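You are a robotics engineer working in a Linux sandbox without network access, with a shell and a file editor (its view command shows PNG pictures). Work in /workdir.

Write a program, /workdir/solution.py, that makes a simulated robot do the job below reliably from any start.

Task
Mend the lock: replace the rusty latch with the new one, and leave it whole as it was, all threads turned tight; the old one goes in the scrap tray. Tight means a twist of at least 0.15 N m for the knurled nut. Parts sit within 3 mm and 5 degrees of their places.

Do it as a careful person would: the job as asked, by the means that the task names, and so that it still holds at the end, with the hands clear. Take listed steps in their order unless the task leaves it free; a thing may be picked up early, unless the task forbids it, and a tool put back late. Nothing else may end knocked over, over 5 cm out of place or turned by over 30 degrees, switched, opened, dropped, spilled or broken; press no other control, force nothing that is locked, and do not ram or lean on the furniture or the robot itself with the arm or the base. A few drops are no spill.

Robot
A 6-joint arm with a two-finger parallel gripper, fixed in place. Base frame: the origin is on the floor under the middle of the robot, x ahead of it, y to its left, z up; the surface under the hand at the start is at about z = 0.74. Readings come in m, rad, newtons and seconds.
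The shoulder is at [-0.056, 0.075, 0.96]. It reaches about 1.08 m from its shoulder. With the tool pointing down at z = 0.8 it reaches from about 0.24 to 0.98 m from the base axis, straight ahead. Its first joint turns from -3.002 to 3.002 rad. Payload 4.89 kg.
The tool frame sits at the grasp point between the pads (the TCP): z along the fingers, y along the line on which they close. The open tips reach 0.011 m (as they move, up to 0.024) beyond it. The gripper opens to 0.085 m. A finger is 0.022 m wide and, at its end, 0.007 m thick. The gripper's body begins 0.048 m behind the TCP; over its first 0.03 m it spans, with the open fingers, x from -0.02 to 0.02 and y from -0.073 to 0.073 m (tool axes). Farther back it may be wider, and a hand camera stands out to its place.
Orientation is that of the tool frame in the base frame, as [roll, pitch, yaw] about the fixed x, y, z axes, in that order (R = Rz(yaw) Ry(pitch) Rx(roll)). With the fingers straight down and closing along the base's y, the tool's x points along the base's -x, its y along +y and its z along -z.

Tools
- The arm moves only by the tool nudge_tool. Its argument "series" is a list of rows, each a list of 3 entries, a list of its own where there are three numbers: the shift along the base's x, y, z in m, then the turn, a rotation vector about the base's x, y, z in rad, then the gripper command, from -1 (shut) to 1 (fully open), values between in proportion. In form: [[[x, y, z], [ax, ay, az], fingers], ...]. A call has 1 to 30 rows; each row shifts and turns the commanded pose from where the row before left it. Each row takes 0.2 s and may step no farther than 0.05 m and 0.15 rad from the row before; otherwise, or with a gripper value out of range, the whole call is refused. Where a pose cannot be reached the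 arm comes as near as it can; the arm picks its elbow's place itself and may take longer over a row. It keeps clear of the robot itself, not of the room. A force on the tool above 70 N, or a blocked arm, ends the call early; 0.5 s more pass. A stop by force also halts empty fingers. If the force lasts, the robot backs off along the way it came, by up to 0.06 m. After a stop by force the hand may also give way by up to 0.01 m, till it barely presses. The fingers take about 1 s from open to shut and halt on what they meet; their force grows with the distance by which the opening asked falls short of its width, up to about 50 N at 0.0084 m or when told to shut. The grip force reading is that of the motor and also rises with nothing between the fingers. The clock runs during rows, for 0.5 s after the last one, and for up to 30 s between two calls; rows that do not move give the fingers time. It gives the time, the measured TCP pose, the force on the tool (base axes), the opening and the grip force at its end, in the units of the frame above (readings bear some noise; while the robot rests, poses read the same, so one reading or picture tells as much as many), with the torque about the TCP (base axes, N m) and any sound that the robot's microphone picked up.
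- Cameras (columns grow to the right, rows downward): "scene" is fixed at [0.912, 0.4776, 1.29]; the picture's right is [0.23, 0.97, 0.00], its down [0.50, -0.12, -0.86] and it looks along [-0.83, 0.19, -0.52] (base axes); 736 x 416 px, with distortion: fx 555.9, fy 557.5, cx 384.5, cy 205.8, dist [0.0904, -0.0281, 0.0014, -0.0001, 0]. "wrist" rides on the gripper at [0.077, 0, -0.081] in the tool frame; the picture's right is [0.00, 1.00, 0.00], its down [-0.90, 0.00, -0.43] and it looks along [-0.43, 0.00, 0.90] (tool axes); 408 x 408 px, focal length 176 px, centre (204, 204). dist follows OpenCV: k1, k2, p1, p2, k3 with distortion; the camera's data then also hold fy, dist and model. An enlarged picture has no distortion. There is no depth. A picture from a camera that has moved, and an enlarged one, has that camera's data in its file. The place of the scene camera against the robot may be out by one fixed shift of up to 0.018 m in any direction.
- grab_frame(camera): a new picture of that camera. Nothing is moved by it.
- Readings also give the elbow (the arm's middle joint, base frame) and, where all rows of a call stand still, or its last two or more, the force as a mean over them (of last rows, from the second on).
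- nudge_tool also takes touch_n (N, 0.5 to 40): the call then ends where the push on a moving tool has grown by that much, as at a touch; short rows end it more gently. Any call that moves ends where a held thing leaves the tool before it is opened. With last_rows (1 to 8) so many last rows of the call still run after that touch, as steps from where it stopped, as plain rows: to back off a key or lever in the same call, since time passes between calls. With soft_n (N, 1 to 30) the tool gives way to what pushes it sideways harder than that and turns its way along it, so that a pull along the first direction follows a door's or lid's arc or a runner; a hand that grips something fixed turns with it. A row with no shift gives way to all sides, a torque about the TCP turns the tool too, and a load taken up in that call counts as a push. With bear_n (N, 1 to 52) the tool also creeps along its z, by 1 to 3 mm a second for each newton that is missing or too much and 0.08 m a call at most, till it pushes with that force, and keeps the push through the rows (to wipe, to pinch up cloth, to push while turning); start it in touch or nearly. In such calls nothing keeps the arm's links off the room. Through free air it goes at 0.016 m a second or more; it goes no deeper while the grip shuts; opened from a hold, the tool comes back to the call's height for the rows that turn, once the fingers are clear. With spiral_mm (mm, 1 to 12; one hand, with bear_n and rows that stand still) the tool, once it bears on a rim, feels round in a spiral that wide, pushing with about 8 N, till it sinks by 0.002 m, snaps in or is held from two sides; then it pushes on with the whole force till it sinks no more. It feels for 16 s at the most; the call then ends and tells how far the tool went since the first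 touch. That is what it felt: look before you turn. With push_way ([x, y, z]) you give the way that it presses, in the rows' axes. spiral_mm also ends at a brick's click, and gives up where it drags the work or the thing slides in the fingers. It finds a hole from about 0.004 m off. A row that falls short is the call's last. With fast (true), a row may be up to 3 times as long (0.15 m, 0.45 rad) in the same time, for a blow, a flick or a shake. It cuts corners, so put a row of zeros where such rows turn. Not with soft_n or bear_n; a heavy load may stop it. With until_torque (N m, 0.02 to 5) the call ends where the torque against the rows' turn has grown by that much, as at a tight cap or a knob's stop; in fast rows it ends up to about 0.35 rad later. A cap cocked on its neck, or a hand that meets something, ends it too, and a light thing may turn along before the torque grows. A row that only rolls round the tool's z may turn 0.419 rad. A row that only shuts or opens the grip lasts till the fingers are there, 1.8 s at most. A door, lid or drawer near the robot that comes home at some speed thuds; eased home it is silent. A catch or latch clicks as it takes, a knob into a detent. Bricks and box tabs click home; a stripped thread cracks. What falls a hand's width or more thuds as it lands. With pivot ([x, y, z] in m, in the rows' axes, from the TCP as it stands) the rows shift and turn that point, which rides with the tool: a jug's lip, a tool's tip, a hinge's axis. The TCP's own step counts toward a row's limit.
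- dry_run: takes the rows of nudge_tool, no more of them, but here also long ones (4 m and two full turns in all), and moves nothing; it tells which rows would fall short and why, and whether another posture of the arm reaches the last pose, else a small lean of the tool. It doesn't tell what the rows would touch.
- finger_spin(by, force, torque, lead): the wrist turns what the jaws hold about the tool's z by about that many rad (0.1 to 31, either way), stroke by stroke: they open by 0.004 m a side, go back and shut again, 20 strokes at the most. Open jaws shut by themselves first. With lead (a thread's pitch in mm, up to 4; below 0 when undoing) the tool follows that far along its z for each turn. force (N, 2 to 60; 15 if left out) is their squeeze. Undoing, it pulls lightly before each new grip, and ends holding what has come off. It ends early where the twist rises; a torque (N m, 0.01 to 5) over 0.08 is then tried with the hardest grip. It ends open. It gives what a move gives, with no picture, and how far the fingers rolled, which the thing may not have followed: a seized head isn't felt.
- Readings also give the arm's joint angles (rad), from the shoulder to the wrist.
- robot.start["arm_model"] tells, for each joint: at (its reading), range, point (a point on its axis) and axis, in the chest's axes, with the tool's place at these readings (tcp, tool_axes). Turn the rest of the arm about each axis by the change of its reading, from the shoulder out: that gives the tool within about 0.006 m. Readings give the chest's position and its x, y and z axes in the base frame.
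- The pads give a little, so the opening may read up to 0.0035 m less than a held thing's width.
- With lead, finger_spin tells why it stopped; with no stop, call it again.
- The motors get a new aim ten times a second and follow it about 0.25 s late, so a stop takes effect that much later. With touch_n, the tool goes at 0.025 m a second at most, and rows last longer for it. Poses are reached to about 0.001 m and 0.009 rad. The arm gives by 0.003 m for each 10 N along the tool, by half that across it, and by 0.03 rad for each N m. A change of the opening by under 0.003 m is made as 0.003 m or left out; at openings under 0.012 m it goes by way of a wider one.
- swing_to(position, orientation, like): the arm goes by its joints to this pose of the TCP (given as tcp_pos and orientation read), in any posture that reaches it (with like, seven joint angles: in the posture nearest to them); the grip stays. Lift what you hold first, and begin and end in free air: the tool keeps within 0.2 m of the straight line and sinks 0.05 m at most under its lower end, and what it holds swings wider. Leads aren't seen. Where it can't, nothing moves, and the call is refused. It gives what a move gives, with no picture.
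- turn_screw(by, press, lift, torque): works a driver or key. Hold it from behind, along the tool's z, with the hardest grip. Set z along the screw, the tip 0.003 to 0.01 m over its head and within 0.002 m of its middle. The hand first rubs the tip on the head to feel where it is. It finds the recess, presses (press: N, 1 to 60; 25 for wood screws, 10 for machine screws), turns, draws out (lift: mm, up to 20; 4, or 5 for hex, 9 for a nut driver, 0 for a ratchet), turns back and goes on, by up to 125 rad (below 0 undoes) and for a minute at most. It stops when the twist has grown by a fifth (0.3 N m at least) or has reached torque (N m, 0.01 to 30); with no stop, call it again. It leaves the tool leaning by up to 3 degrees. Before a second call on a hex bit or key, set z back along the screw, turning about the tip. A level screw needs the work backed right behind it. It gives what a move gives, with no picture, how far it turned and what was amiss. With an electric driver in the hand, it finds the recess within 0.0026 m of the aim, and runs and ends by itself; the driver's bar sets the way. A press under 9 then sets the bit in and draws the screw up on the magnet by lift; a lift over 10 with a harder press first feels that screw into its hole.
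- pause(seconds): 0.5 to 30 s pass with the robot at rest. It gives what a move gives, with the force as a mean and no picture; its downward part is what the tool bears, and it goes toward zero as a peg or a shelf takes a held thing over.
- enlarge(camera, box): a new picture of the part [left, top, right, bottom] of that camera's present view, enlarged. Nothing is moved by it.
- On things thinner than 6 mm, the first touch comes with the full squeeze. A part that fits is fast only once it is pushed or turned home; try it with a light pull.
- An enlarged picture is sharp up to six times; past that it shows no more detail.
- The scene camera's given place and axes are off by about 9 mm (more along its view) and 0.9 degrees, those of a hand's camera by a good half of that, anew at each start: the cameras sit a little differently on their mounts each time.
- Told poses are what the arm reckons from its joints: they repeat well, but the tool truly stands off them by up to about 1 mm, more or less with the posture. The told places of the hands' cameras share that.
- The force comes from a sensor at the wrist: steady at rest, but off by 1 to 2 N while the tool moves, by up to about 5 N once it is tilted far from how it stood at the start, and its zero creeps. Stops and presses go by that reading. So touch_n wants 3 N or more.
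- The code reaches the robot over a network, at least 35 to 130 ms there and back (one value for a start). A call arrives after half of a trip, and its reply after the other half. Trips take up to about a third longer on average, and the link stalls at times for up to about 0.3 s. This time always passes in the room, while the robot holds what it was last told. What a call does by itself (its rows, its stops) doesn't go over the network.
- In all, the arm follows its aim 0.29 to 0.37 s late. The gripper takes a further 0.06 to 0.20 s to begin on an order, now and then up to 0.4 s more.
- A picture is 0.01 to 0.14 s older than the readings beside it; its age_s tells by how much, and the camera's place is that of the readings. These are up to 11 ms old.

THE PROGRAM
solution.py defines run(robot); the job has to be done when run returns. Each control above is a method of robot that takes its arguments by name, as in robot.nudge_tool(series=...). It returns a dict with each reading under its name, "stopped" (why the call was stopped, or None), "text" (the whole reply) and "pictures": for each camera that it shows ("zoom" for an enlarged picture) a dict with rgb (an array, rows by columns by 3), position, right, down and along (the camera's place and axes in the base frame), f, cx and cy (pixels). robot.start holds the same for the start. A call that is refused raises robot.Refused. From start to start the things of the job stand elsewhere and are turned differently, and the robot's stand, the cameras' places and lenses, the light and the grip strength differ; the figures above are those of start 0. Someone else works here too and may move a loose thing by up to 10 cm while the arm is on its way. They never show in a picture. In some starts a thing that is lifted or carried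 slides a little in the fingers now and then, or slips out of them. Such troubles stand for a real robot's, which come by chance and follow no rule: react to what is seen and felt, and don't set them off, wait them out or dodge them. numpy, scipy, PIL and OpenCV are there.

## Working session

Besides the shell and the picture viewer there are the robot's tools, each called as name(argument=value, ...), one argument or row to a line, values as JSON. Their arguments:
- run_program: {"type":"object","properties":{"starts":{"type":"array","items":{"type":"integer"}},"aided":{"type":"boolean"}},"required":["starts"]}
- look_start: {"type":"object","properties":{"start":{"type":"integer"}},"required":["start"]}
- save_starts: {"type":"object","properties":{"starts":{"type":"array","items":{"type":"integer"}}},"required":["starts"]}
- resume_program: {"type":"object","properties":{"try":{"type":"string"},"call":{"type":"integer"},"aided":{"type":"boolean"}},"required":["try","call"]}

Start 0 reads:
time: 0.0
tcp_pos: [0.1738, 0.4252, 1.0444]
orientation: [-3.142, -0.002, -3.14]
ft_force: [-0.1, -0.1, -0.1]
wrist_torque: [0.02, -0.02, 0.0]
gripper_width: 0.0852
grip_force: 0.1
joint angles: [0.998, -0.145, 0.0, 1.958, 1.813, 1.569, 0.998]
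elbow: [0.0211, -0.048, 1.381]
chest position: [-0.0, 0.0001, 0.96]
chest axes: [[1.0, 0.0, 0.0], [0.0, 1.0, 0.0], [0.0, 0.0, 1.0]]
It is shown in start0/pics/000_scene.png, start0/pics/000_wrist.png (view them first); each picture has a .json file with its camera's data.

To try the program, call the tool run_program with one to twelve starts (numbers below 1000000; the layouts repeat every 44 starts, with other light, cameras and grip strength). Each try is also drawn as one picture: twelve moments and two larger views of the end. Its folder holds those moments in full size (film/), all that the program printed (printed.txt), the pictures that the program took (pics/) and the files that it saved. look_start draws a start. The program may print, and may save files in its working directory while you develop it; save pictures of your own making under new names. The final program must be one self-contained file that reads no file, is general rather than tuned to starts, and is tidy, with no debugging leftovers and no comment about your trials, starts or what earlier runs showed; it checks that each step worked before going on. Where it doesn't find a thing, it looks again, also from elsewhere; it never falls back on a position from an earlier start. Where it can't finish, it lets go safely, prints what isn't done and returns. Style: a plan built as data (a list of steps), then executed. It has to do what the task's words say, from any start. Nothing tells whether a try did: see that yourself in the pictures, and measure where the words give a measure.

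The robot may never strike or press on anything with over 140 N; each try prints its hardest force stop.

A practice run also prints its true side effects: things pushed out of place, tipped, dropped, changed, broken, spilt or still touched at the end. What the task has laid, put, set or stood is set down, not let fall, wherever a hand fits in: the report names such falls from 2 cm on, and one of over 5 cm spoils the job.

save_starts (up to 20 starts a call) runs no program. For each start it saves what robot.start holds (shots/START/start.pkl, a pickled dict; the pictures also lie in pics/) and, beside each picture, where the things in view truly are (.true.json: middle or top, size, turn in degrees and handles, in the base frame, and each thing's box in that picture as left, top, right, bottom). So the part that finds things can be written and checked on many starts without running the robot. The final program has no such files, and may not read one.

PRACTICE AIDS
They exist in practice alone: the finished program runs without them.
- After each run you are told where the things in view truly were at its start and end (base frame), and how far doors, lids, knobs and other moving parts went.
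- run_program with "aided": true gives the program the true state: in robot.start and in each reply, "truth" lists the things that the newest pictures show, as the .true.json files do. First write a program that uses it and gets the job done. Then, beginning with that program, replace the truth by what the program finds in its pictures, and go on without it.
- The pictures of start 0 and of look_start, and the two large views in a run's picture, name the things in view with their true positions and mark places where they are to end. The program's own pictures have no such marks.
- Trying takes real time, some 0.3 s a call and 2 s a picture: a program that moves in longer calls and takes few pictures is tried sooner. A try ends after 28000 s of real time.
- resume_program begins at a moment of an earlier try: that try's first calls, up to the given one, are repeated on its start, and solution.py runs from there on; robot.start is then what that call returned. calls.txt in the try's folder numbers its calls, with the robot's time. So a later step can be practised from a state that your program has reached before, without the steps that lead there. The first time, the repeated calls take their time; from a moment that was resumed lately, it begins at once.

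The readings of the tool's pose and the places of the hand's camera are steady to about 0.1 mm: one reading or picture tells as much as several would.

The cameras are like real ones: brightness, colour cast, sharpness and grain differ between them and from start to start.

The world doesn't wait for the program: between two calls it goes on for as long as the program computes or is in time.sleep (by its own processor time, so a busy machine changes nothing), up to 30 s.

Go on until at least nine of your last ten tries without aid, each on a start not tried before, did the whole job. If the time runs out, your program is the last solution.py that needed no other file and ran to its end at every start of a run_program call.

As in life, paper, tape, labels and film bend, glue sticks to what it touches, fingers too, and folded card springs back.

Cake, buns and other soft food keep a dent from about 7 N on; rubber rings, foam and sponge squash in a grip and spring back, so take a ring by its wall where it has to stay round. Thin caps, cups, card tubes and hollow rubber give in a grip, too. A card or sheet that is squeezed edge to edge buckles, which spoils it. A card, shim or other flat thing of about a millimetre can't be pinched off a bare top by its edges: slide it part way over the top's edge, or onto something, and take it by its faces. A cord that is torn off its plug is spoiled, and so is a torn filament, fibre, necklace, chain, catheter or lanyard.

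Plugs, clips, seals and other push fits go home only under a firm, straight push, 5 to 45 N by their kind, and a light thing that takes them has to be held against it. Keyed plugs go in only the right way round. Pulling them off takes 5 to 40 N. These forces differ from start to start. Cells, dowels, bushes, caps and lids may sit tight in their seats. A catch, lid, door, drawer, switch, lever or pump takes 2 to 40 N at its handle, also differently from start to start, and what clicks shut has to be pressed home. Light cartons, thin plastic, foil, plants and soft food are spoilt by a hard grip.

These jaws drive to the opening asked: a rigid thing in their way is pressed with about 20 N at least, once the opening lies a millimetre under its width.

```bash
cd /workdir; ls -laR . | head -50; cat start0/pics/*.json; nproc; free -g; python3 -c "import cv2, numpy, scipy; print(cv2.__version__, numpy.__version__, scipy.__version__)"
```

```text
.:
total 16
drwxr-xr-x  4 agent agent 4096 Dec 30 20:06 .
drwxr-xr-x 22 root  root  4096 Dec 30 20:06 ..
drwxr-xr-x  2 agent agent 4096 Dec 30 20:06 pics
drwxr-xr-x  3 agent agent 4096 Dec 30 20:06 start0

./pics:
total 8
drwxr-xr-x 2 agent agent 4096 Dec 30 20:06 .
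drwxr-xr-x 4 agent agent 4096 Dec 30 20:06 ..

./start0:
total 12
drwxr-xr-x 3 agent agent 4096 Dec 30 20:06 .
drwxr-xr-x 4 agent agent 4096 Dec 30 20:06 ..
drwxr-xr-x 2 agent agent 4096 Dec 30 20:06 pics

./start0/pics:
total 716
drwxr-xr-x 2 agent agent   4096 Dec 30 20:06 .
drwxr-xr-x 3 agent agent   4096 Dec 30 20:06 ..
-rw-r--r-- 1 agent agent    272 Jan  1  1970 000_scene.json
-rw-r--r-- 1 agent agent 511345 Jan  1  1970 000_scene.png
-rw-r--r-- 1 agent agent    191 Jan  1  1970 000_wrist.json
-rw-r--r-- 1 agent agent 203215 Jan  1  1970 000_wrist.png
{"position": [0.912, 0.4776, 1.29], "right": [0.226, 0.9741, 0.0], "down": [0.5039, -0.1169, -0.8558], "along": [-0.8337, 0.1934, -0.5173], "f": 555.9, "cx": 384.5, "cy": 205.8, "fy": 557.5, "dist": [0.0904, -0.0281, 0.0014, -0.0001, 0], "model": "radial", "age_s": 0.061}{"position": [0.0969, 0.4249, 1.1264], "right": [-0.0008, 1.0, 0.0002], "down": [0.9028, 0.0007, 0.43], "along": [0.43, 0.0006, -0.9028], "f": 176.4, "cx": 204.0, "cy": 204.0, "age_s": 0.043}2
               total        used        free      shared  buff/cache   available
Mem:               3           0           3           0           0           3
Swap:              0           0           0
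4.12.0 2.3.5 1.16.1
```

View /workdir/start0/pics/000_scene.png

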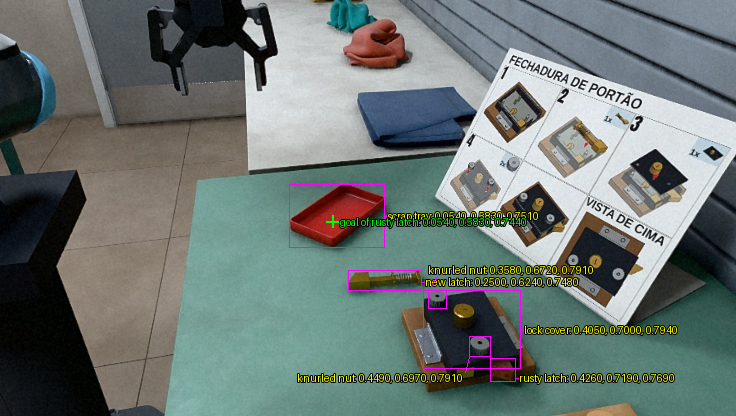

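View /workdir/start0/pics/000_wrist.png

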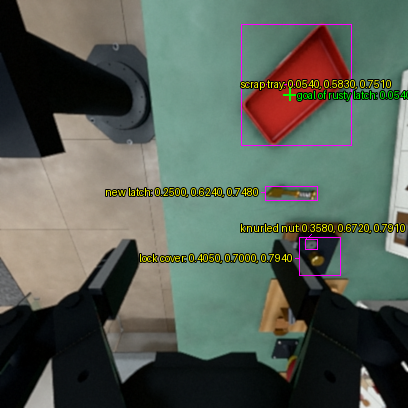

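save_starts(
  starts=[0,1,2,3,4,5,6,7,8,9,10,11,12,13,14,15,16,17,18,19],
)

```text
shots/0: start.pkl, pics/000_scene.true.json, pics/000_wrist.true.json
shots/1: start.pkl, pics/000_scene.true.json, pics/000_wrist.true.json
shots/2: start.pkl, pics/000_scene.true.json, pics/000_wrist.true.json
shots/3: start.pkl, pics/000_scene.true.json, pics/000_wrist.true.json
shots/4: start.pkl, pics/000_scene.true.json, pics/000_wrist.true.json
shots/5: start.pkl, pics/000_scene.true.json, pics/000_wrist.true.json
shots/6: start.pkl, pics/000_scene.true.json, pics/000_wrist.true.json
shots/7: start.pkl, pics/000_scene.true.json, pics/000_wrist.true.json
shots/8: start.pkl, pics/000_scene.true.json, pics/000_wrist.true.json
shots/9: start.pkl, pics/000_scene.true.json, pics/000_wrist.true.json
shots/10: start.pkl, pics/000_scene.true.json, pics/000_wrist.true.json
shots/11: start.pkl, pics/000_scene.true.json, pics/000_wrist.true.json
shots/12: start.pkl, pics/000_scene.true.json, pics/000_wrist.true.json
shots/13: start.pkl, pics/000_scene.true.json, pics/000_wrist.true.json
shots/14: start.pkl, pics/000_scene.true.json, pics/000_wrist.true.json
shots/15: start.pkl, pics/000_scene.true.json, pics/000_wrist.true.json
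shots/16: start.pkl, pics/000_scene.true.json, pics/000_wrist.true.json
shots/17: start.pkl, pics/000_scene.true.json, pics/000_wrist.true.json
shots/18: start.pkl, pics/000_scene.true.json, pics/000_wrist.true.json
shots/19: start.pkl, pics/000_scene.true.json, pics/000_wrist.true.json
```

```bash
cd /workdir; ls -R shots/0; cat shots/0/pics/*.true.json; python3 -c "
import pickle
s=pickle.load(open('shots/0/start.pkl','rb'))
for k,v in s.items():
    if k=='pictures':
        for c,p in v.items(): print(c,{a:(b if a!='rgb' else b.shape) for a,b in p.items()})
    else: print(k,v)
"
```

```text
shots/0:
pics
start.pkl

shots/0/pics:
000_scene.json
000_scene.png
000_scene.true.json
000_wrist.json
000_wrist.png
000_wrist.true.json
{"time_s": 0.0, "things": [{"name": "new latch", "centre": [0.25, 0.624, 0.748], "size": [0.111, 0.022, 0.017], "yaw": -95.0, "tilt": 0, "foot_top_z": [0.74, 0.757], "box": [348, 270, 421, 290]}, {"name": "lock cover", "centre": [0.405, 0.7, 0.794], "size": [0.12, 0.086, 0.024], "yaw": 0.0, "tilt": 0, "foot_top_z": [0.782, 0.806], "box": [423, 290, 520, 368]}, {"name": "knurled nut", "centre": [0.358, 0.672, 0.791], "size": [0.022, 0.021, 0.013], "yaw": 0.0, "tilt": 0, "foot_top_z": [0.785, 0.798], "box": [428, 290, 446, 308]}, {"name": "knurled nut", "centre": [0.449, 0.697, 0.791], "size": [0.022, 0.021, 0.013], "yaw": 0.0, "tilt": 0, "foot_top_z": [0.785, 0.798], "box": [469, 336, 490, 356]}, {"name": "rusty latch", "centre": [0.426, 0.719, 0.769], "size": [0.111, 0.022, 0.017], "yaw": 0.0, "tilt": 0, "foot_top_z": [0.761, 0.778], "box": [490, 358, 515, 381]}, {"name": "scrap tray", "top": [0.054, 0.583, 0.744], "size": [0.148, 0.088], "yaw": -46.0}, {"name": "scrap tray", "centre": [0.054, 0.583, 0.751], "size": [0.16, 0.1, 0.022], "yaw":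 -46.0, "tilt": 0, "foot_top_z": [0.74, 0.762], "box": [289, 184, 384, 247]}]}{"time_s": 0.0, "things": [{"name": "new latch", "centre": [0.25, 0.624, 0.748], "size": [0.111, 0.022, 0.017], "yaw": -95.0, "tilt": 0, "foot_top_z": [0.74, 0.757], "box": [265, 186, 317, 200]}, {"name": "lock cover", "centre": [0.405, 0.7, 0.794], "size": [0.12, 0.086, 0.024], "yaw": 0.0, "tilt": 0, "foot_top_z": [0.782, 0.806], "box": [299, 237, 340, 275]}, {"name": "knurled nut", "centre": [0.358, 0.672, 0.791], "size": [0.022, 0.021, 0.013], "yaw": 0.0, "tilt": 0, "foot_top_z": [0.785, 0.798], "box": [305, 239, 317, 249]}, {"name": "knurled nut", "centre": [0.449, 0.697, 0.791], "size": [0.022, 0.021, 0.013], "yaw": 0.0, "tilt": 0, "foot_top_z": [0.785, 0.798]}, {"name": "rusty latch", "centre": [0.426, 0.719, 0.769], "size": [0.111, 0.022, 0.017], "yaw": 0.0, "tilt": 0, "foot_top_z": [0.761, 0.778]}, {"name": "scrap tray", "top": [0.054, 0.583, 0.744], "size": [0.148, 0.088], "yaw": -46.0}, {"name": "scrap tray", "centre": [0.054, 0.583, 0.751], "size": [0.16, 0.1, 0.022], "yaw": -46.0, "tilt": 0, "foot_top_z": [0.74, 0.762], "box": [241, 24, 351, 145]}]}stopped None
text time: 0.0
tcp_pos: [0.1738, 0.4252, 1.0444]
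orientation: [-3.142, -0.002, -3.14]
ft_force: [-0.1, -0.1, -0.1]
wrist_torque: [0.02, -0.02, 0.0]
gripper_width: 0.0852
grip_force: 0.1
joint angles: [0.998, -0.145, 0.0, 1.958, 1.813, 1.569, 0.998]
elbow: [0.0211, -0.048, 1.381]
chest position: [-0.0, 0.0001, 0.96]
chest axes: [[1.0, 0.0, 0.0], [0.0, 1.0, 0.0], [0.0, 0.0, 1.0]]
time 0.0
tcp_pos [0.1738, 0.4252, 1.0444]
orientation [-3.142, -0.002, -3.14]
ft_force [-0.1, -0.1, -0.1]
wrist_torque [0.02, -0.02, 0.0]
gripper_width 0.0852
grip_force 0.1
joint angles [0.998, -0.145, 0.0, 1.958, 1.813, 1.569, 0.998]
elbow [0.0211, -0.048, 1.381]
chest position [-0.0, 0.0001, 0.96]
chest axes [[1.0, 0.0, 0.0], [0.0, 1.0, 0.0], [0.0, 0.0, 1.0]]
scene {'position': array([0.912 , 0.4776, 1.29  ]), 'right': array([0.226 , 0.9741, 0.    ]), 'down': array([ 0.5039, -0.1169, -0.8558]), 'along': array([-0.8337,  0.1934, -0.5173]), 'f': 555.9, 'cx': 384.5, 'cy': 205.8, 'fy': 557.5, 'dist': array([ 0.0904, -0.0281,  0.0014, -0.0001,  0.    ]), 'model': 'radial', 'age_s': 0.061, 'rgb': (416, 736, 3)}
wrist {'position': array([0.0969, 0.4249, 1.1264]), 'right': array([-8.e-04,  1.e+00,  2.e-04]), 'down': array([9.028e-01, 7.000e-04, 4.300e-01]), 'along': array([ 4.300e-01,  6.000e-04, -9.028e-01]), 'f': 176.4, 'cx': 204.0, 'cy': 204.0, 'age_s': 0.043, 'rgb': (408, 408, 3)}
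arm_model {'at': [0.99903, -0.14451, 0.0, 1.95774, 1.8134, 1.56957, 0.9978], 'range': [[-2.96706, 2.96706], [-1.65806, 1.95477], [0.0, 0.0], [0.03491, 2.86234], [-1.15192, 4.76475], [-2.96706, 2.96706], [-3.05433, 3.05433]], 'point': [[0.06, 0.0, 0.0], [-0.056, 0.0747, 0.0], [-0.056, 0.0747, 0.0], [0.021, -0.0477, 0.4206], [0.2269, 0.2723, 0.3264], [0.1201, 0.3411, 0.3264], [0.1742, 0.4252, 0.2265]], 'axis': [[0.0, 0.0, 1.0], [-0.8409, 0.5412, 0.0], [0.0, 0.0, 0.0], [-0.8409, 0.5412, 0.0], [0.8409, -0.5412, 0.0], [-0.5412, -0.8409, -0.0002], [-0.0009, 0.0008, -1.0]], 'slides': [False, False, False, False, False, False, False], 'tcp': [0.174, 0.4253, 0.0844], 'tool_axes': [[-1.0, -0.0011, 0.0009], [-0.0011, 1.0, 0.0008], [-0.0009, 0.0008, -1.0]]}
```

save_starts(
  starts=[20,21,22,23,24,25,26,27,28,29,30,31],
)

```text
shots/20: start.pkl, pics/000_scene.true.json, pics/000_wrist.true.json
shots/21: start.pkl, pics/000_scene.true.json, pics/000_wrist.true.json
shots/22: start.pkl, pics/000_scene.true.json, pics/000_wrist.true.json
shots/23: start.pkl, pics/000_scene.true.json, pics/000_wrist.true.json
shots/24: start.pkl, pics/000_scene.true.json, pics/000_wrist.true.json
shots/25: start.pkl, pics/000_scene.true.json, pics/000_wrist.true.json
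shots/26: start.pkl, pics/000_scene.true.json, pics/000_wrist.true.json
shots/27: start.pkl, pics/000_scene.true.json, pics/000_wrist.true.json
shots/28: start.pkl, pics/000_scene.true.json, pics/000_wrist.true.json
shots/29: start.pkl, pics/000_scene.true.json, pics/000_wrist.true.json
shots/30: start.pkl, pics/000_scene.true.json, pics/000_wrist.true.json
shots/31: start.pkl, pics/000_scene.true.json, pics/000_wrist.true.json
```

save_starts(
  starts=[],
)

```text
refused: 1 to 20 whole numbers below 1000000
```

```bash
cd /workdir; cat > summ.py <<'E'
import pickle,json,numpy as np,cv2
ims=[];wr=[]
for i in range(32):
    s=pickle.load(open(f'shots/{i}/start.pkl','rb'))
    t=json.load(open(f'shots/{i}/pics/000_scene.true.json'))['things']
    t2=json.load(open(f'shots/{i}/pics/000_wrist.true.json'))['things']
    print(i,'tcp',s['tcp_pos'],s['orientation'],'cam',s['pictures']['scene']['position'],s['pictures']['scene']['rgb'].shape,s['pictures']['wrist']['rgb'].shape, s['pictures']['wrist']['f'])
    for x in t:
        if 'centre' in x: print('    ',x['name'],x['centre'],x['size'],x['yaw'],x['foot_top_z'], 'box' in x)
    ims.append(cv2.resize(s['pictures']['scene']['rgb'],(736,416)));wr.append(cv2.resize(s['pictures']['wrist']['rgb'],(408,408)))
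for k in range(4):
    m=np.vstack([np.hstack(ims[8*k+2*r:8*k+2*r+2]) for r in range(4)])
    cv2.imwrite(f'pics/scenes{k}.png',m[...,::-1])
for k in range(2):
    m=np.vstack([np.hstack(wr[16*k+4*r:16*k+4*r+4]) for r in range(4)])
    cv2.imwrite(f'pics/wr{k}.png',m[...,::-1])
E
python3 summ.py
```

```text
0 tcp [0.1738, 0.4252, 1.0444] [-3.142, -0.002, -3.14] cam [0.912  0.4776 1.29  ] (416, 736, 3) (408, 408, 3) 176.4
     new latch [0.25, 0.624, 0.748] [0.111, 0.022, 0.017] -95.0 [0.74, 0.757] True
     lock cover [0.405, 0.7, 0.794] [0.12, 0.086, 0.024] 0.0 [0.782, 0.806] True
     knurled nut [0.358, 0.672, 0.791] [0.022, 0.021, 0.013] 0.0 [0.785, 0.798] True
     knurled nut [0.449, 0.697, 0.791] [0.022, 0.021, 0.013] 0.0 [0.785, 0.798] True
     rusty latch [0.426, 0.719, 0.769] [0.111, 0.022, 0.017] 0.0 [0.761, 0.778] True
     scrap tray [0.054, 0.583, 0.751] [0.16, 0.1, 0.022] -46.0 [0.74, 0.762] True
1 tcp [-0.062, 0.4723, 1.0709] [3.14, 0.0, -3.141] cam [0.6099 0.2491 1.4554] (416, 736, 3) (408, 408, 3) 176.4
     new latch [0.104, 0.708, 0.748] [0.111, 0.022, 0.017] -70.0 [0.74, 0.757] True
     lock cover [0.405, 0.75, 0.794] [0.12, 0.086, 0.024] 0.0 [0.782, 0.806] True
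     knurled nut [0.358, 0.722, 0.791] [0.022, 0.021, 0.013] 0.0 [0.785, 0.798] True
     knurled nut [0.449, 0.747, 0.791] [0.022, 0.021, 0.013] 0.0 [0.785, 0.798] True
     rusty latch [0.426, 0.769, 0.769] [0.111, 0.022, 0.017] 0.0 [0.761, 0.778] True
2 tcp [-0.1601, 0.4253, 1.0589] [3.142, 0.0, -3.14] cam [0.6987 0.5668 1.6183] (416, 736, 3) (408, 408, 3) 176.4
     new latch [0.214, 0.688, 0.748] [0.111, 0.022, 0.017] 124.0 [0.74, 0.757] True
     lock cover [0.405, 0.8, 0.794] [0.12, 0.086, 0.024] 0.0 [0.782, 0.806] True
     knurled nut [0.358, 0.772, 0.791] [0.022, 0.021, 0.013] 0.0 [0.785, 0.798] True
     knurled nut [0.449, 0.797, 0.791] [0.022, 0.021, 0.013] 0.0 [0.785, 0.798] True
     rusty latch [0.426, 0.819, 0.769] [0.111, 0.022, 0.017] 0.0 [0.761, 0.778] True
3 tcp [-0.0123, 0.4505, 1.0617] [3.14, 0.002, 3.141] cam [1.0543 0.2464 1.6663] (416, 736, 3) (408, 408, 3) 176.4
     new latch [0.1, 0.555, 0.748] [0.111, 0.022, 0.017] -13.0 [0.74, 0.757] True
     lock cover [0.455, 0.65, 0.794] [0.12, 0.086, 0.024] 0.0 [0.782, 0.806] True
     knurled nut [0.408, 0.622, 0.791] [0.022, 0.021, 0.013] 0.0 [0.785, 0.798] True
     knurled nut [0.499, 0.647, 0.791] [0.022, 0.021, 0.013] 0.0 [0.785, 0.798] True
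     rusty latch [0.476, 0.669, 0.769] [0.111, 0.022, 0.017] 0.0 [0.761, 0.778] True
4 tcp [0.5301, 0.1816, 1.0016] [-3.141, 0.0, 3.141] cam [1.0924 0.3519 1.8115] (416, 736, 3) (408, 408, 3) 176.4
     new latch [0.307, 0.787, 0.748] [0.111, 0.022, 0.017] 84.0 [0.74, 0.757] True
     lock cover [0.455, 0.75, 0.794] [0.12, 0.086, 0.024] 0.0 [0.782, 0.806] True
     knurled nut [0.408, 0.722, 0.791] [0.022, 0.021, 0.013] 0.0 [0.785, 0.798] True
     knurled nut [0.499, 0.747, 0.791] [0.022, 0.021, 0.013] 0.0 [0.785, 0.798] True
     rusty latch [0.476, 0.769, 0.769] [0.111, 0.022, 0.017] 0.0 [0.761, 0.778] True
5 tcp [0.5335, 0.2964, 1.0574] [-3.141, 0.0, -3.138] cam [0.8721 0.3554 1.5146] (416, 736, 3) (408, 408, 3) 176.4
     new latch [0.31, 0.685, 0.748] [0.111, 0.022, 0.017] 43.0 [0.74, 0.757] True
     lock cover [0.505, 0.7, 0.794] [0.12, 0.086, 0.024] 0.0 [0.782, 0.806] True
     knurled nut [0.458, 0.672, 0.791] [0.022, 0.021, 0.013] 0.0 [0.785, 0.798] True
     knurled nut [0.549, 0.697, 0.791] [0.022, 0.021, 0.013] 0.0 [0.785, 0.798] True
     rusty latch [0.526, 0.719, 0.769] [0.111, 0.022, 0.017] 0.0 [0.761, 0.778] True
6 tcp [0.1678, 0.4876, 1.0657] [-3.14, -0.003, -3.141] cam [0.7006 0.4627 1.5492] (416, 736, 3) (408, 408, 3) 176.4
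     new latch [0.183, 0.596, 0.748] [0.111, 0.022, 0.017] -147.0 [0.74, 0.757] True
     lock cover [0.355, 0.75, 0.794] [0.12, 0.086, 0.024] 0.0 [0.782, 0.806] True
     knurled nut [0.308, 0.722, 0.791] [0.022, 0.021, 0.013] 0.0 [0.785, 0.798] True
     knurled nut [0.399, 0.747, 0.791] [0.022, 0.021, 0.013] 0.0 [0.785, 0.798] True
     rusty latch [0.376, 0.769, 0.769] [0.111, 0.022, 0.017] 0.0 [0.761, 0.778] True
7 tcp [0.5243, 0.3064, 1.0713] [3.141, 0.0, 3.141] cam [0.9183 0.3117 1.3684] (416, 736, 3) (408, 408, 3) 176.4
     new latch [0.222, 0.544, 0.748] [0.111, 0.022, 0.017] -166.0 [0.74, 0.757] True
     lock cover [0.405, 0.65, 0.794] [0.12, 0.086, 0.024] 0.0 [0.782, 0.806] True
     knurled nut [0.358, 0.622, 0.791] [0.022, 0.021, 0.013] 0.0 [0.785, 0.798] True
     knurled nut [0.449, 0.647, 0.791] [0.022, 0.021, 0.013] 0.0 [0.785, 0.798] True
     rusty latch [0.426, 0.669, 0.769] [0.111, 0.022, 0.017] 0.0 [0.761, 0.778] True
8 tcp [0.2603, 0.4327, 1.0246] [3.141, 0.001, 3.142] cam [-0.2105  0.417   1.4845] (416, 736, 3) (408, 408, 3) 176.4
     new latch [0.253, 0.832, 0.748] [0.111, 0.022, 0.017] -114.0 [0.74, 0.757] True
     lock cover [0.405, 0.8, 0.794] [0.12, 0.086, 0.024] 0.0 [0.782, 0.806] True
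     knurled nut [0.358, 0.772, 0.791] [0.022, 0.021, 0.013] 0.0 [0.785, 0.798] True
     knurled nut [0.449, 0.797, 0.791] [0.022, 0.021, 0.013] 0.0 [0.785, 0.798] True
     scrap tray [0.249, 0.706, 0.751] [0.16, 0.1, 0.022] -178.0 [0.74, 0.762] True
9 tcp [-0.0221, 0.5855, 1.0986] [-3.141, 0.0, -3.141] cam [0.5723 0.0811 1.4745] (416, 736, 3) (408, 408, 3) 176.4
     new latch [0.131, 0.68, 0.748] [0.111, 0.022, 0.017] 30.0 [0.74, 0.757] True
     lock cover [0.455, 0.65, 0.794] [0.12, 0.086, 0.024] 0.0 [0.782, 0.806] True
     knurled nut [0.408, 0.622, 0.791] [0.022, 0.021, 0.013] 0.0 [0.785, 0.798] True
     knurled nut [0.499, 0.647, 0.791] [0.022, 0.021, 0.013] 0.0 [0.785, 0.798] True
     rusty latch [0.476, 0.669, 0.769] [0.111, 0.022, 0.017] 0.0 [0.761, 0.778] True
     leaflet [0.159, 0.882, 0.873] [0.42, 0.193, 0.265] -11.0 [0.74, 1.005] True
10 tcp [0.5676, 0.266, 1.0184] [3.141, 0.0, 3.14] cam [-0.159   0.4341  1.5715] (416, 736, 3) (408, 408, 3) 176.4
     new latch [0.143, 0.759, 0.748] [0.111, 0.022, 0.017] -173.0 [0.74, 0.757] True
     lock cover [0.505, 0.75, 0.794] [0.12, 0.086, 0.024] 0.0 [0.782, 0.806] True
     knurled nut [0.458, 0.722, 0.791] [0.022, 0.021, 0.013] 0.0 [0.785, 0.798] True
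     knurled nut [0.549, 0.747, 0.791] [0.022, 0.021, 0.013] 0.0 [0.785, 0.798] True
11 tcp [0.1627, 0.4495, 1.0721] [3.14, 0.0, 3.14] cam [1.1276 0.3366 1.6371] (416, 736, 3) (408, 408, 3) 176.4
     new latch [0.075, 0.773, 0.748] [0.111, 0.022, 0.017] -143.0 [0.74, 0.757] True
     lock cover [0.505, 0.75, 0.794] [0.12, 0.086, 0.024] 0.0 [0.782, 0.806] True
     knurled nut [0.458, 0.722, 0.791] [0.022, 0.021, 0.013] 0.0 [0.785, 0.798] True
     knurled nut [0.549, 0.747, 0.791] [0.022, 0.021, 0.013] 0.0 [0.785, 0.798] True
     rusty latch [0.526, 0.769, 0.769] [0.111, 0.022, 0.017] 0.0 [0.761, 0.778] True
     scrap tray [0.338, 0.674, 0.751] [0.16, 0.1, 0.022] -103.0 [0.74, 0.762] True
12 tcp [0.3357, 0.3245, 1.0174] [-3.142, 0.0, 3.14] cam [0.9172 0.5433 1.4847] (416, 736, 3) (408, 408, 3) 176.4
     new latch [0.328, 0.743, 0.748] [0.111, 0.022, 0.017] 172.0 [0.74, 0.757] True
     lock cover [0.505, 0.75, 0.794] [0.12, 0.086, 0.024] 0.0 [0.782, 0.806] True
     knurled nut [0.458, 0.722, 0.791] [0.022, 0.021, 0.013] 0.0 [0.785, 0.798] True
     knurled nut [0.549, 0.747, 0.791] [0.022, 0.021, 0.013] 0.0 [0.785, 0.798] True
     rusty latch [0.526, 0.769, 0.769] [0.111, 0.022, 0.017] 0.0 [0.761, 0.778] True
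13 tcp [0.3255, 0.3678, 1.0097] [-3.141, 0.0, -3.14] cam [-0.4153  0.4641  1.3408] (416, 736, 3) (408, 408, 3) 176.4
     new latch [0.255, 0.584, 0.748] [0.111, 0.022, 0.017] 65.0 [0.74, 0.757] True
     lock cover [0.455, 0.7, 0.794] [0.12, 0.086, 0.024] 0.0 [0.782, 0.806] True
     knurled nut [0.408, 0.672, 0.791] [0.022, 0.021, 0.013] 0.0 [0.785, 0.798] True
     knurled nut [0.499, 0.697, 0.791] [0.022, 0.021, 0.013] 0.0 [0.785, 0.798] True
14 tcp [0.0686, 0.429, 1.0933] [3.141, 0.0, -3.141] cam [0.9237 0.4114 1.3307] (416, 736, 3) (408, 408, 3) 176.4
     new latch [0.338, 0.776, 0.748] [0.111, 0.022, 0.017] 56.0 [0.74, 0.757] True
     lock cover [0.455, 0.65, 0.794] [0.12, 0.086, 0.024] 0.0 [0.782, 0.806] True
     knurled nut [0.408, 0.622, 0.791] [0.022, 0.021, 0.013] 0.0 [0.785, 0.798] True
     knurled nut [0.499, 0.647, 0.791] [0.022, 0.021, 0.013] 0.0 [0.785, 0.798] True
     rusty latch [0.476, 0.669, 0.769] [0.111, 0.022, 0.017] 0.0 [0.761, 0.778] True
     scrap tray [0.168, 0.649, 0.751] [0.16, 0.1, 0.022] -130.0 [0.74, 0.762] True
15 tcp [0.5574, 0.2179, 1.0688] [-3.141, 0.0, -3.142] cam [0.7257 0.2947 1.6238] (416, 736, 3) (408, 408, 3) 176.4
     new latch [0.009, 0.575, 0.748] [0.111, 0.022, 0.017] -19.0 [0.74, 0.757] True
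     lock cover [0.355, 0.65, 0.794] [0.12, 0.086, 0.024] 0.0 [0.782, 0.806] True
     knurled nut [0.308, 0.622, 0.791] [0.022, 0.021, 0.013] 0.0 [0.785, 0.798] True
     knurled nut [0.399, 0.647, 0.791] [0.022, 0.021, 0.013] 0.0 [0.785, 0.798] True
     rusty latch [0.376, 0.669, 0.769] [0.111, 0.022, 0.017] 0.0 [0.761, 0.778] True
16 tcp [0.4052, 0.3868, 1.0546] [3.141, 0.0, -3.141] cam [-0.092   0.4003  1.5299] (416, 736, 3) (408, 408, 3) 176.4
     new latch [0.244, 0.783, 0.748] [0.111, 0.022, 0.017] 53.0 [0.74, 0.757] True
     lock cover [0.505, 0.75, 0.794] [0.12, 0.086, 0.024] 0.0 [0.782, 0.806] True
     knurled nut [0.458, 0.722, 0.791] [0.022, 0.021, 0.013] 0.0 [0.785, 0.798] True
     knurled nut [0.549, 0.747, 0.791] [0.022, 0.021, 0.013] 0.0 [0.785, 0.798] True
     scrap tray [0.391, 0.631, 0.751] [0.16, 0.1, 0.022] -61.0 [0.74, 0.762] True
17 tcp [0.3708, 0.2935, 1.0122] [-3.141, 0.0, -3.141] cam [0.8017 0.3208 1.6019] (416, 736, 3) (408, 408, 3) 176.4
     new latch [0.416, 0.515, 0.748] [0.111, 0.022, 0.017] 13.0 [0.74, 0.757] True
     lock cover [0.505, 0.75, 0.794] [0.12, 0.086, 0.024] 0.0 [0.782, 0.806] True
     knurled nut [0.458, 0.722, 0.791] [0.022, 0.021, 0.013] 0.0 [0.785, 0.798] True
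     knurled nut [0.549, 0.747, 0.791] [0.022, 0.021, 0.013] 0.0 [0.785, 0.798] True
     rusty latch [0.526, 0.769, 0.769] [0.111, 0.022, 0.017] 0.0 [0.761, 0.778] True
18 tcp [0.2024, 0.4337, 1.0295] [3.141, 0.0, -3.141] cam [1.0297 0.6299 1.73  ] (416, 736, 3) (408, 408, 3) 176.4
     new latch [0.239, 0.694, 0.748] [0.111, 0.022, 0.017] 82.0 [0.74, 0.757] True
     lock cover [0.405, 0.8, 0.794] [0.12, 0.086, 0.024] 0.0 [0.782, 0.806] True
     knurled nut [0.358, 0.772, 0.791] [0.022, 0.021, 0.013] 0.0 [0.785, 0.798] True
     knurled nut [0.449, 0.797, 0.791] [0.022, 0.021, 0.013] 0.0 [0.785, 0.798] True
     rusty latch [0.426, 0.819, 0.769] [0.111, 0.022, 0.017] 0.0 [0.761, 0.778] True
     scrap tray [0.036, 0.668, 0.751] [0.16, 0.1, 0.022] -149.0 [0.74, 0.762] True
19 tcp [-0.0055, 0.5605, 1.0812] [-3.141, 0.0, 3.142] cam [0.9304 0.2558 1.7674] (416, 736, 3) (408, 408, 3) 176.4
     new latch [0.189, 0.648, 0.748] [0.111, 0.022, 0.017] -34.0 [0.74, 0.757] True
     lock cover [0.505, 0.75, 0.794] [0.12, 0.086, 0.024] 0.0 [0.782, 0.806] True
     knurled nut [0.458, 0.722, 0.791] [0.022, 0.021, 0.013] 0.0 [0.785, 0.798] True
     knurled nut [0.549, 0.747, 0.791] [0.022, 0.021, 0.013] 0.0 [0.785, 0.798] True
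     rusty latch [0.526, 0.769, 0.769] [0.111, 0.022, 0.017] 0.0 [0.761, 0.778] True
20 tcp [0.4778, 0.2988, 1.0423] [3.141, 0.002, 3.14] cam [0.9499 0.3788 1.4034] (416, 736, 3) (408, 408, 3) 176.4
     new latch [0.279, 0.578, 0.748] [0.111, 0.022, 0.017] -1.0 [0.74, 0.757] True
     lock cover [0.455, 0.7, 0.794] [0.12, 0.086, 0.024] 0.0 [0.782, 0.806] True
     knurled nut [0.408, 0.672, 0.791] [0.022, 0.021, 0.013] 0.0 [0.785, 0.798] True
     knurled nut [0.499, 0.697, 0.791] [0.022, 0.021, 0.013] 0.0 [0.785, 0.798] True
     rusty latch [0.476, 0.719, 0.769] [0.111, 0.022, 0.017] 0.0 [0.761, 0.778] True
21 tcp [-0.0434, 0.588, 1.0056] [-3.141, 0.0, -3.141] cam [0.8494 0.3468 1.3438] (416, 736, 3) (408, 408, 3) 176.4
     new latch [0.114, 0.624, 0.748] [0.111, 0.022, 0.017] 174.0 [0.74, 0.757] True
     lock cover [0.455, 0.7, 0.794] [0.12, 0.086, 0.024] 0.0 [0.782, 0.806] True
     knurled nut [0.408, 0.672, 0.791] [0.022, 0.021, 0.013] 0.0 [0.785, 0.798] True
     knurled nut [0.499, 0.697, 0.791] [0.022, 0.021, 0.013] 0.0 [0.785, 0.798] True
     rusty latch [0.476, 0.719, 0.769] [0.111, 0.022, 0.017] 0.0 [0.761, 0.778] True
     scrap tray [0.288, 0.555, 0.751] [0.16, 0.1, 0.022] -79.0 [0.74, 0.762] True
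     folded blue shorts [-0.285, 0.837, 0.764] [0.317, 0.278, 0.016] 1.0 [0.753, 0.774] True
     folded blue shorts [-0.288, 0.83, 0.748] [0.317, 0.278, 0.016] -1.0 [0.737, 0.758] True
22 tcp [-0.056, 0.6243, 1.0723] [-3.141, 0.0, 3.142] cam [0.7682 0.3085 1.4171] (416, 736, 3) (408, 408, 3) 176.4
     new latch [0.199, 0.656, 0.748] [0.111, 0.022, 0.017] 138.0 [0.74, 0.757] True
     lock cover [0.355, 0.65, 0.794] [0.12, 0.086, 0.024] 0.0 [0.782, 0.806] True
     knurled nut [0.308, 0.622, 0.791] [0.022, 0.021, 0.013] 0.0 [0.785, 0.798] True
     knurled nut [0.399, 0.647, 0.791] [0.022, 0.021, 0.013] 0.0 [0.785, 0.798] True
     rusty latch [0.376, 0.669, 0.769] [0.111, 0.022, 0.017] 0.0 [0.761, 0.778] True
     scrap tray [0.065, 0.483, 0.751] [0.16, 0.1, 0.022] 51.0 [0.74, 0.762] True
     leaflet [0.099, 0.914, 0.873] [0.42, 0.193, 0.265] 9.0 [0.74, 1.005] True
23 tcp [0.3406, 0.4348, 1.0476] [-3.141, 0.0, -3.14] cam [1.0162 0.3226 1.3557] (416, 736, 3) (408, 408, 3) 176.4
     new latch [0.261, 0.514, 0.748] [0.111, 0.022, 0.017] 82.0 [0.74, 0.757] True
     lock cover [0.505, 0.65, 0.794] [0.12, 0.086, 0.024] 0.0 [0.782, 0.806] True
     knurled nut [0.458, 0.622, 0.791] [0.022, 0.021, 0.013] 0.0 [0.785, 0.798] True
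     knurled nut [0.549, 0.647, 0.791] [0.022, 0.021, 0.013] 0.0 [0.785, 0.798] True
     rusty latch [0.526, 0.669, 0.769] [0.111, 0.022, 0.017] 0.0 [0.761, 0.778] True
     scrap tray [0.337, 0.69, 0.751] [0.16, 0.1, 0.022] 110.0 [0.74, 0.762] True
24 tcp [0.4074, 0.4288, 1.0216] [-3.142, 0.0, 3.141] cam [0.8336 0.3994 1.4091] (416, 736, 3) (408, 408, 3) 176.4
     new latch [0.056, 0.667, 0.748] [0.111, 0.022, 0.017] 135.0 [0.74, 0.757] True
     lock cover [0.405, 0.65, 0.794] [0.12, 0.086, 0.024] 0.0 [0.782, 0.806] True
     knurled nut [0.358, 0.622, 0.791] [0.022, 0.021, 0.013] 0.0 [0.785, 0.798] True
     knurled nut [0.449, 0.647, 0.791] [0.022, 0.021, 0.013] 0.0 [0.785, 0.798] True
     rusty latch [0.426, 0.669, 0.769] [0.111, 0.022, 0.017] 0.0 [0.761, 0.778] True
     scrap tray [0.257, 0.548, 0.751] [0.16, 0.1, 0.022] -17.0 [0.74, 0.762] True
     shank [0.603, 0.64, 0.779] [0.107, 0.016, 0.038] 0.0 [0.76, 0.798] True
25 tcp [0.5375, 0.2905, 0.9974] [3.14, 0.002, 3.141] cam [0.8733 0.3128 1.4777] (416, 736, 3) (408, 408, 3) 176.4
     new latch [0.179, 0.583, 0.748] [0.111, 0.022, 0.017] 121.0 [0.74, 0.757] True
     lock cover [0.455, 0.75, 0.794] [0.12, 0.086, 0.024] 0.0 [0.782, 0.806] True
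     knurled nut [0.408, 0.722, 0.791] [0.022, 0.021, 0.013] 0.0 [0.785, 0.798] True
     knurled nut [0.499, 0.747, 0.791] [0.022, 0.021, 0.013] 0.0 [0.785, 0.798] True
     rusty latch [0.476, 0.769, 0.769] [0.111, 0.022, 0.017] 0.0 [0.761, 0.778] True
26 tcp [0.4575, 0.1928, 1.039] [3.142, -0.002, -3.142] cam [0.7985 0.0875 1.445 ] (416, 736, 3) (408, 408, 3) 176.4
     new latch [0.119, 0.666, 0.748] [0.111, 0.022, 0.017] 101.0 [0.74, 0.757] True
     lock cover [0.405, 0.8, 0.794] [0.12, 0.086, 0.024] 0.0 [0.782, 0.806] True
     knurled nut [0.358, 0.772, 0.791] [0.022, 0.021, 0.013] 0.0 [0.785, 0.798] True
     knurled nut [0.449, 0.797, 0.791] [0.022, 0.021, 0.013] 0.0 [0.785, 0.798] True
     rusty latch [0.426, 0.819, 0.769] [0.111, 0.022, 0.017] 0.0 [0.761, 0.778] True
27 tcp [0.3194, 0.444, 1.0119] [-3.142, -0.002, -3.142] cam [1.0589 0.1223 1.6646] (416, 736, 3) (408, 408, 3) 176.4
     new latch [0.255, 0.502, 0.748] [0.111, 0.022, 0.017] -1.0 [0.74, 0.757] True
     lock cover [0.405, 0.65, 0.794] [0.12, 0.086, 0.024] 0.0 [0.782, 0.806] True
     knurled nut [0.358, 0.622, 0.791] [0.022, 0.021, 0.013] 0.0 [0.785, 0.798] True
     knurled nut [0.449, 0.647, 0.791] [0.022, 0.021, 0.013] 0.0 [0.785, 0.798] True
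     rusty latch [0.426, 0.669, 0.769] [0.111, 0.022, 0.017] 0.0 [0.761, 0.778] True
     scrap tray [0.197, 0.716, 0.751] [0.16, 0.1, 0.022] -122.0 [0.74, 0.762] True
     shank [0.603, 0.64, 0.779] [0.107, 0.016, 0.038] 0.0 [0.76, 0.798] True
28 tcp [0.316, 0.3007, 1.0225] [-3.142, 0.0, 3.14] cam [-0.0431  0.1822  1.5613] (416, 736, 3) (408, 408, 3) 176.4
     new latch [0.276, 0.486, 0.748] [0.111, 0.022, 0.017] 72.0 [0.74, 0.757] True
     lock cover [0.455, 0.7, 0.794] [0.12, 0.086, 0.024] 0.0 [0.782, 0.806] True
     knurled nut [0.408, 0.672, 0.791] [0.022, 0.021, 0.013] 0.0 [0.785, 0.798] True
     knurled nut [0.499, 0.697, 0.791] [0.022, 0.021, 0.013] 0.0 [0.785, 0.798] True
     rusty latch [0.476, 0.719, 0.769] [0.111, 0.022, 0.017] 0.0 [0.761, 0.778] True
29 tcp [-0.012, 0.4929, 1.0348] [-3.142, 0.0, -3.142] cam [0.9737 0.1396 1.6032] (416, 736, 3) (408, 408, 3) 176.4
     new latch [0.28, 0.793, 0.748] [0.111, 0.022, 0.017] 17.0 [0.74, 0.757] True
     lock cover [0.455, 0.8, 0.794] [0.12, 0.086, 0.024] 0.0 [0.782, 0.806] True
     knurled nut [0.408, 0.772, 0.791] [0.022, 0.021, 0.013] 0.0 [0.785, 0.798] True
     knurled nut [0.499, 0.797, 0.791] [0.022, 0.021, 0.013] 0.0 [0.785, 0.798] True
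     rusty latch [0.476, 0.819, 0.769] [0.111, 0.022, 0.017] 0.0 [0.761, 0.778] True
30 tcp [0.4485, 0.1918, 1.0555] [-3.142, 0.0, 3.141] cam [1.0414 0.036  1.7735] (416, 736, 3) (408, 408, 3) 176.4
     new latch [0.198, 0.712, 0.748] [0.111, 0.022, 0.017] -143.0 [0.74, 0.757] True
     lock cover [0.505, 0.7, 0.794] [0.12, 0.086, 0.024] 0.0 [0.782, 0.806] True
     knurled nut [0.458, 0.672, 0.791] [0.022, 0.021, 0.013] 0.0 [0.785, 0.798] True
     knurled nut [0.549, 0.697, 0.791] [0.022, 0.021, 0.013] 0.0 [0.785, 0.798] True
     rusty latch [0.526, 0.719, 0.769] [0.111, 0.022, 0.017] 0.0 [0.761, 0.778] True
31 tcp [0.5291, 0.1845, 1.0408] [-3.141, 0.0, 3.14] cam [1.2908 0.1014 1.4885] (416, 736, 3) (408, 408, 3) 176.4
     new latch [0.135, 0.436, 0.748] [0.111, 0.022, 0.017] 58.0 [0.74, 0.757] True
     lock cover [0.505, 0.65, 0.794] [0.12, 0.086, 0.024] 0.0 [0.782, 0.806] True
     knurled nut [0.458, 0.622, 0.791] [0.022, 0.021, 0.013] 0.0 [0.785, 0.798] True
     knurled nut [0.549, 0.647, 0.791] [0.022, 0.021, 0.013] 0.0 [0.785, 0.798] True
     rusty latch [0.526, 0.669, 0.769] [0.111, 0.022, 0.017] 0.0 [0.761, 0.778] True
```

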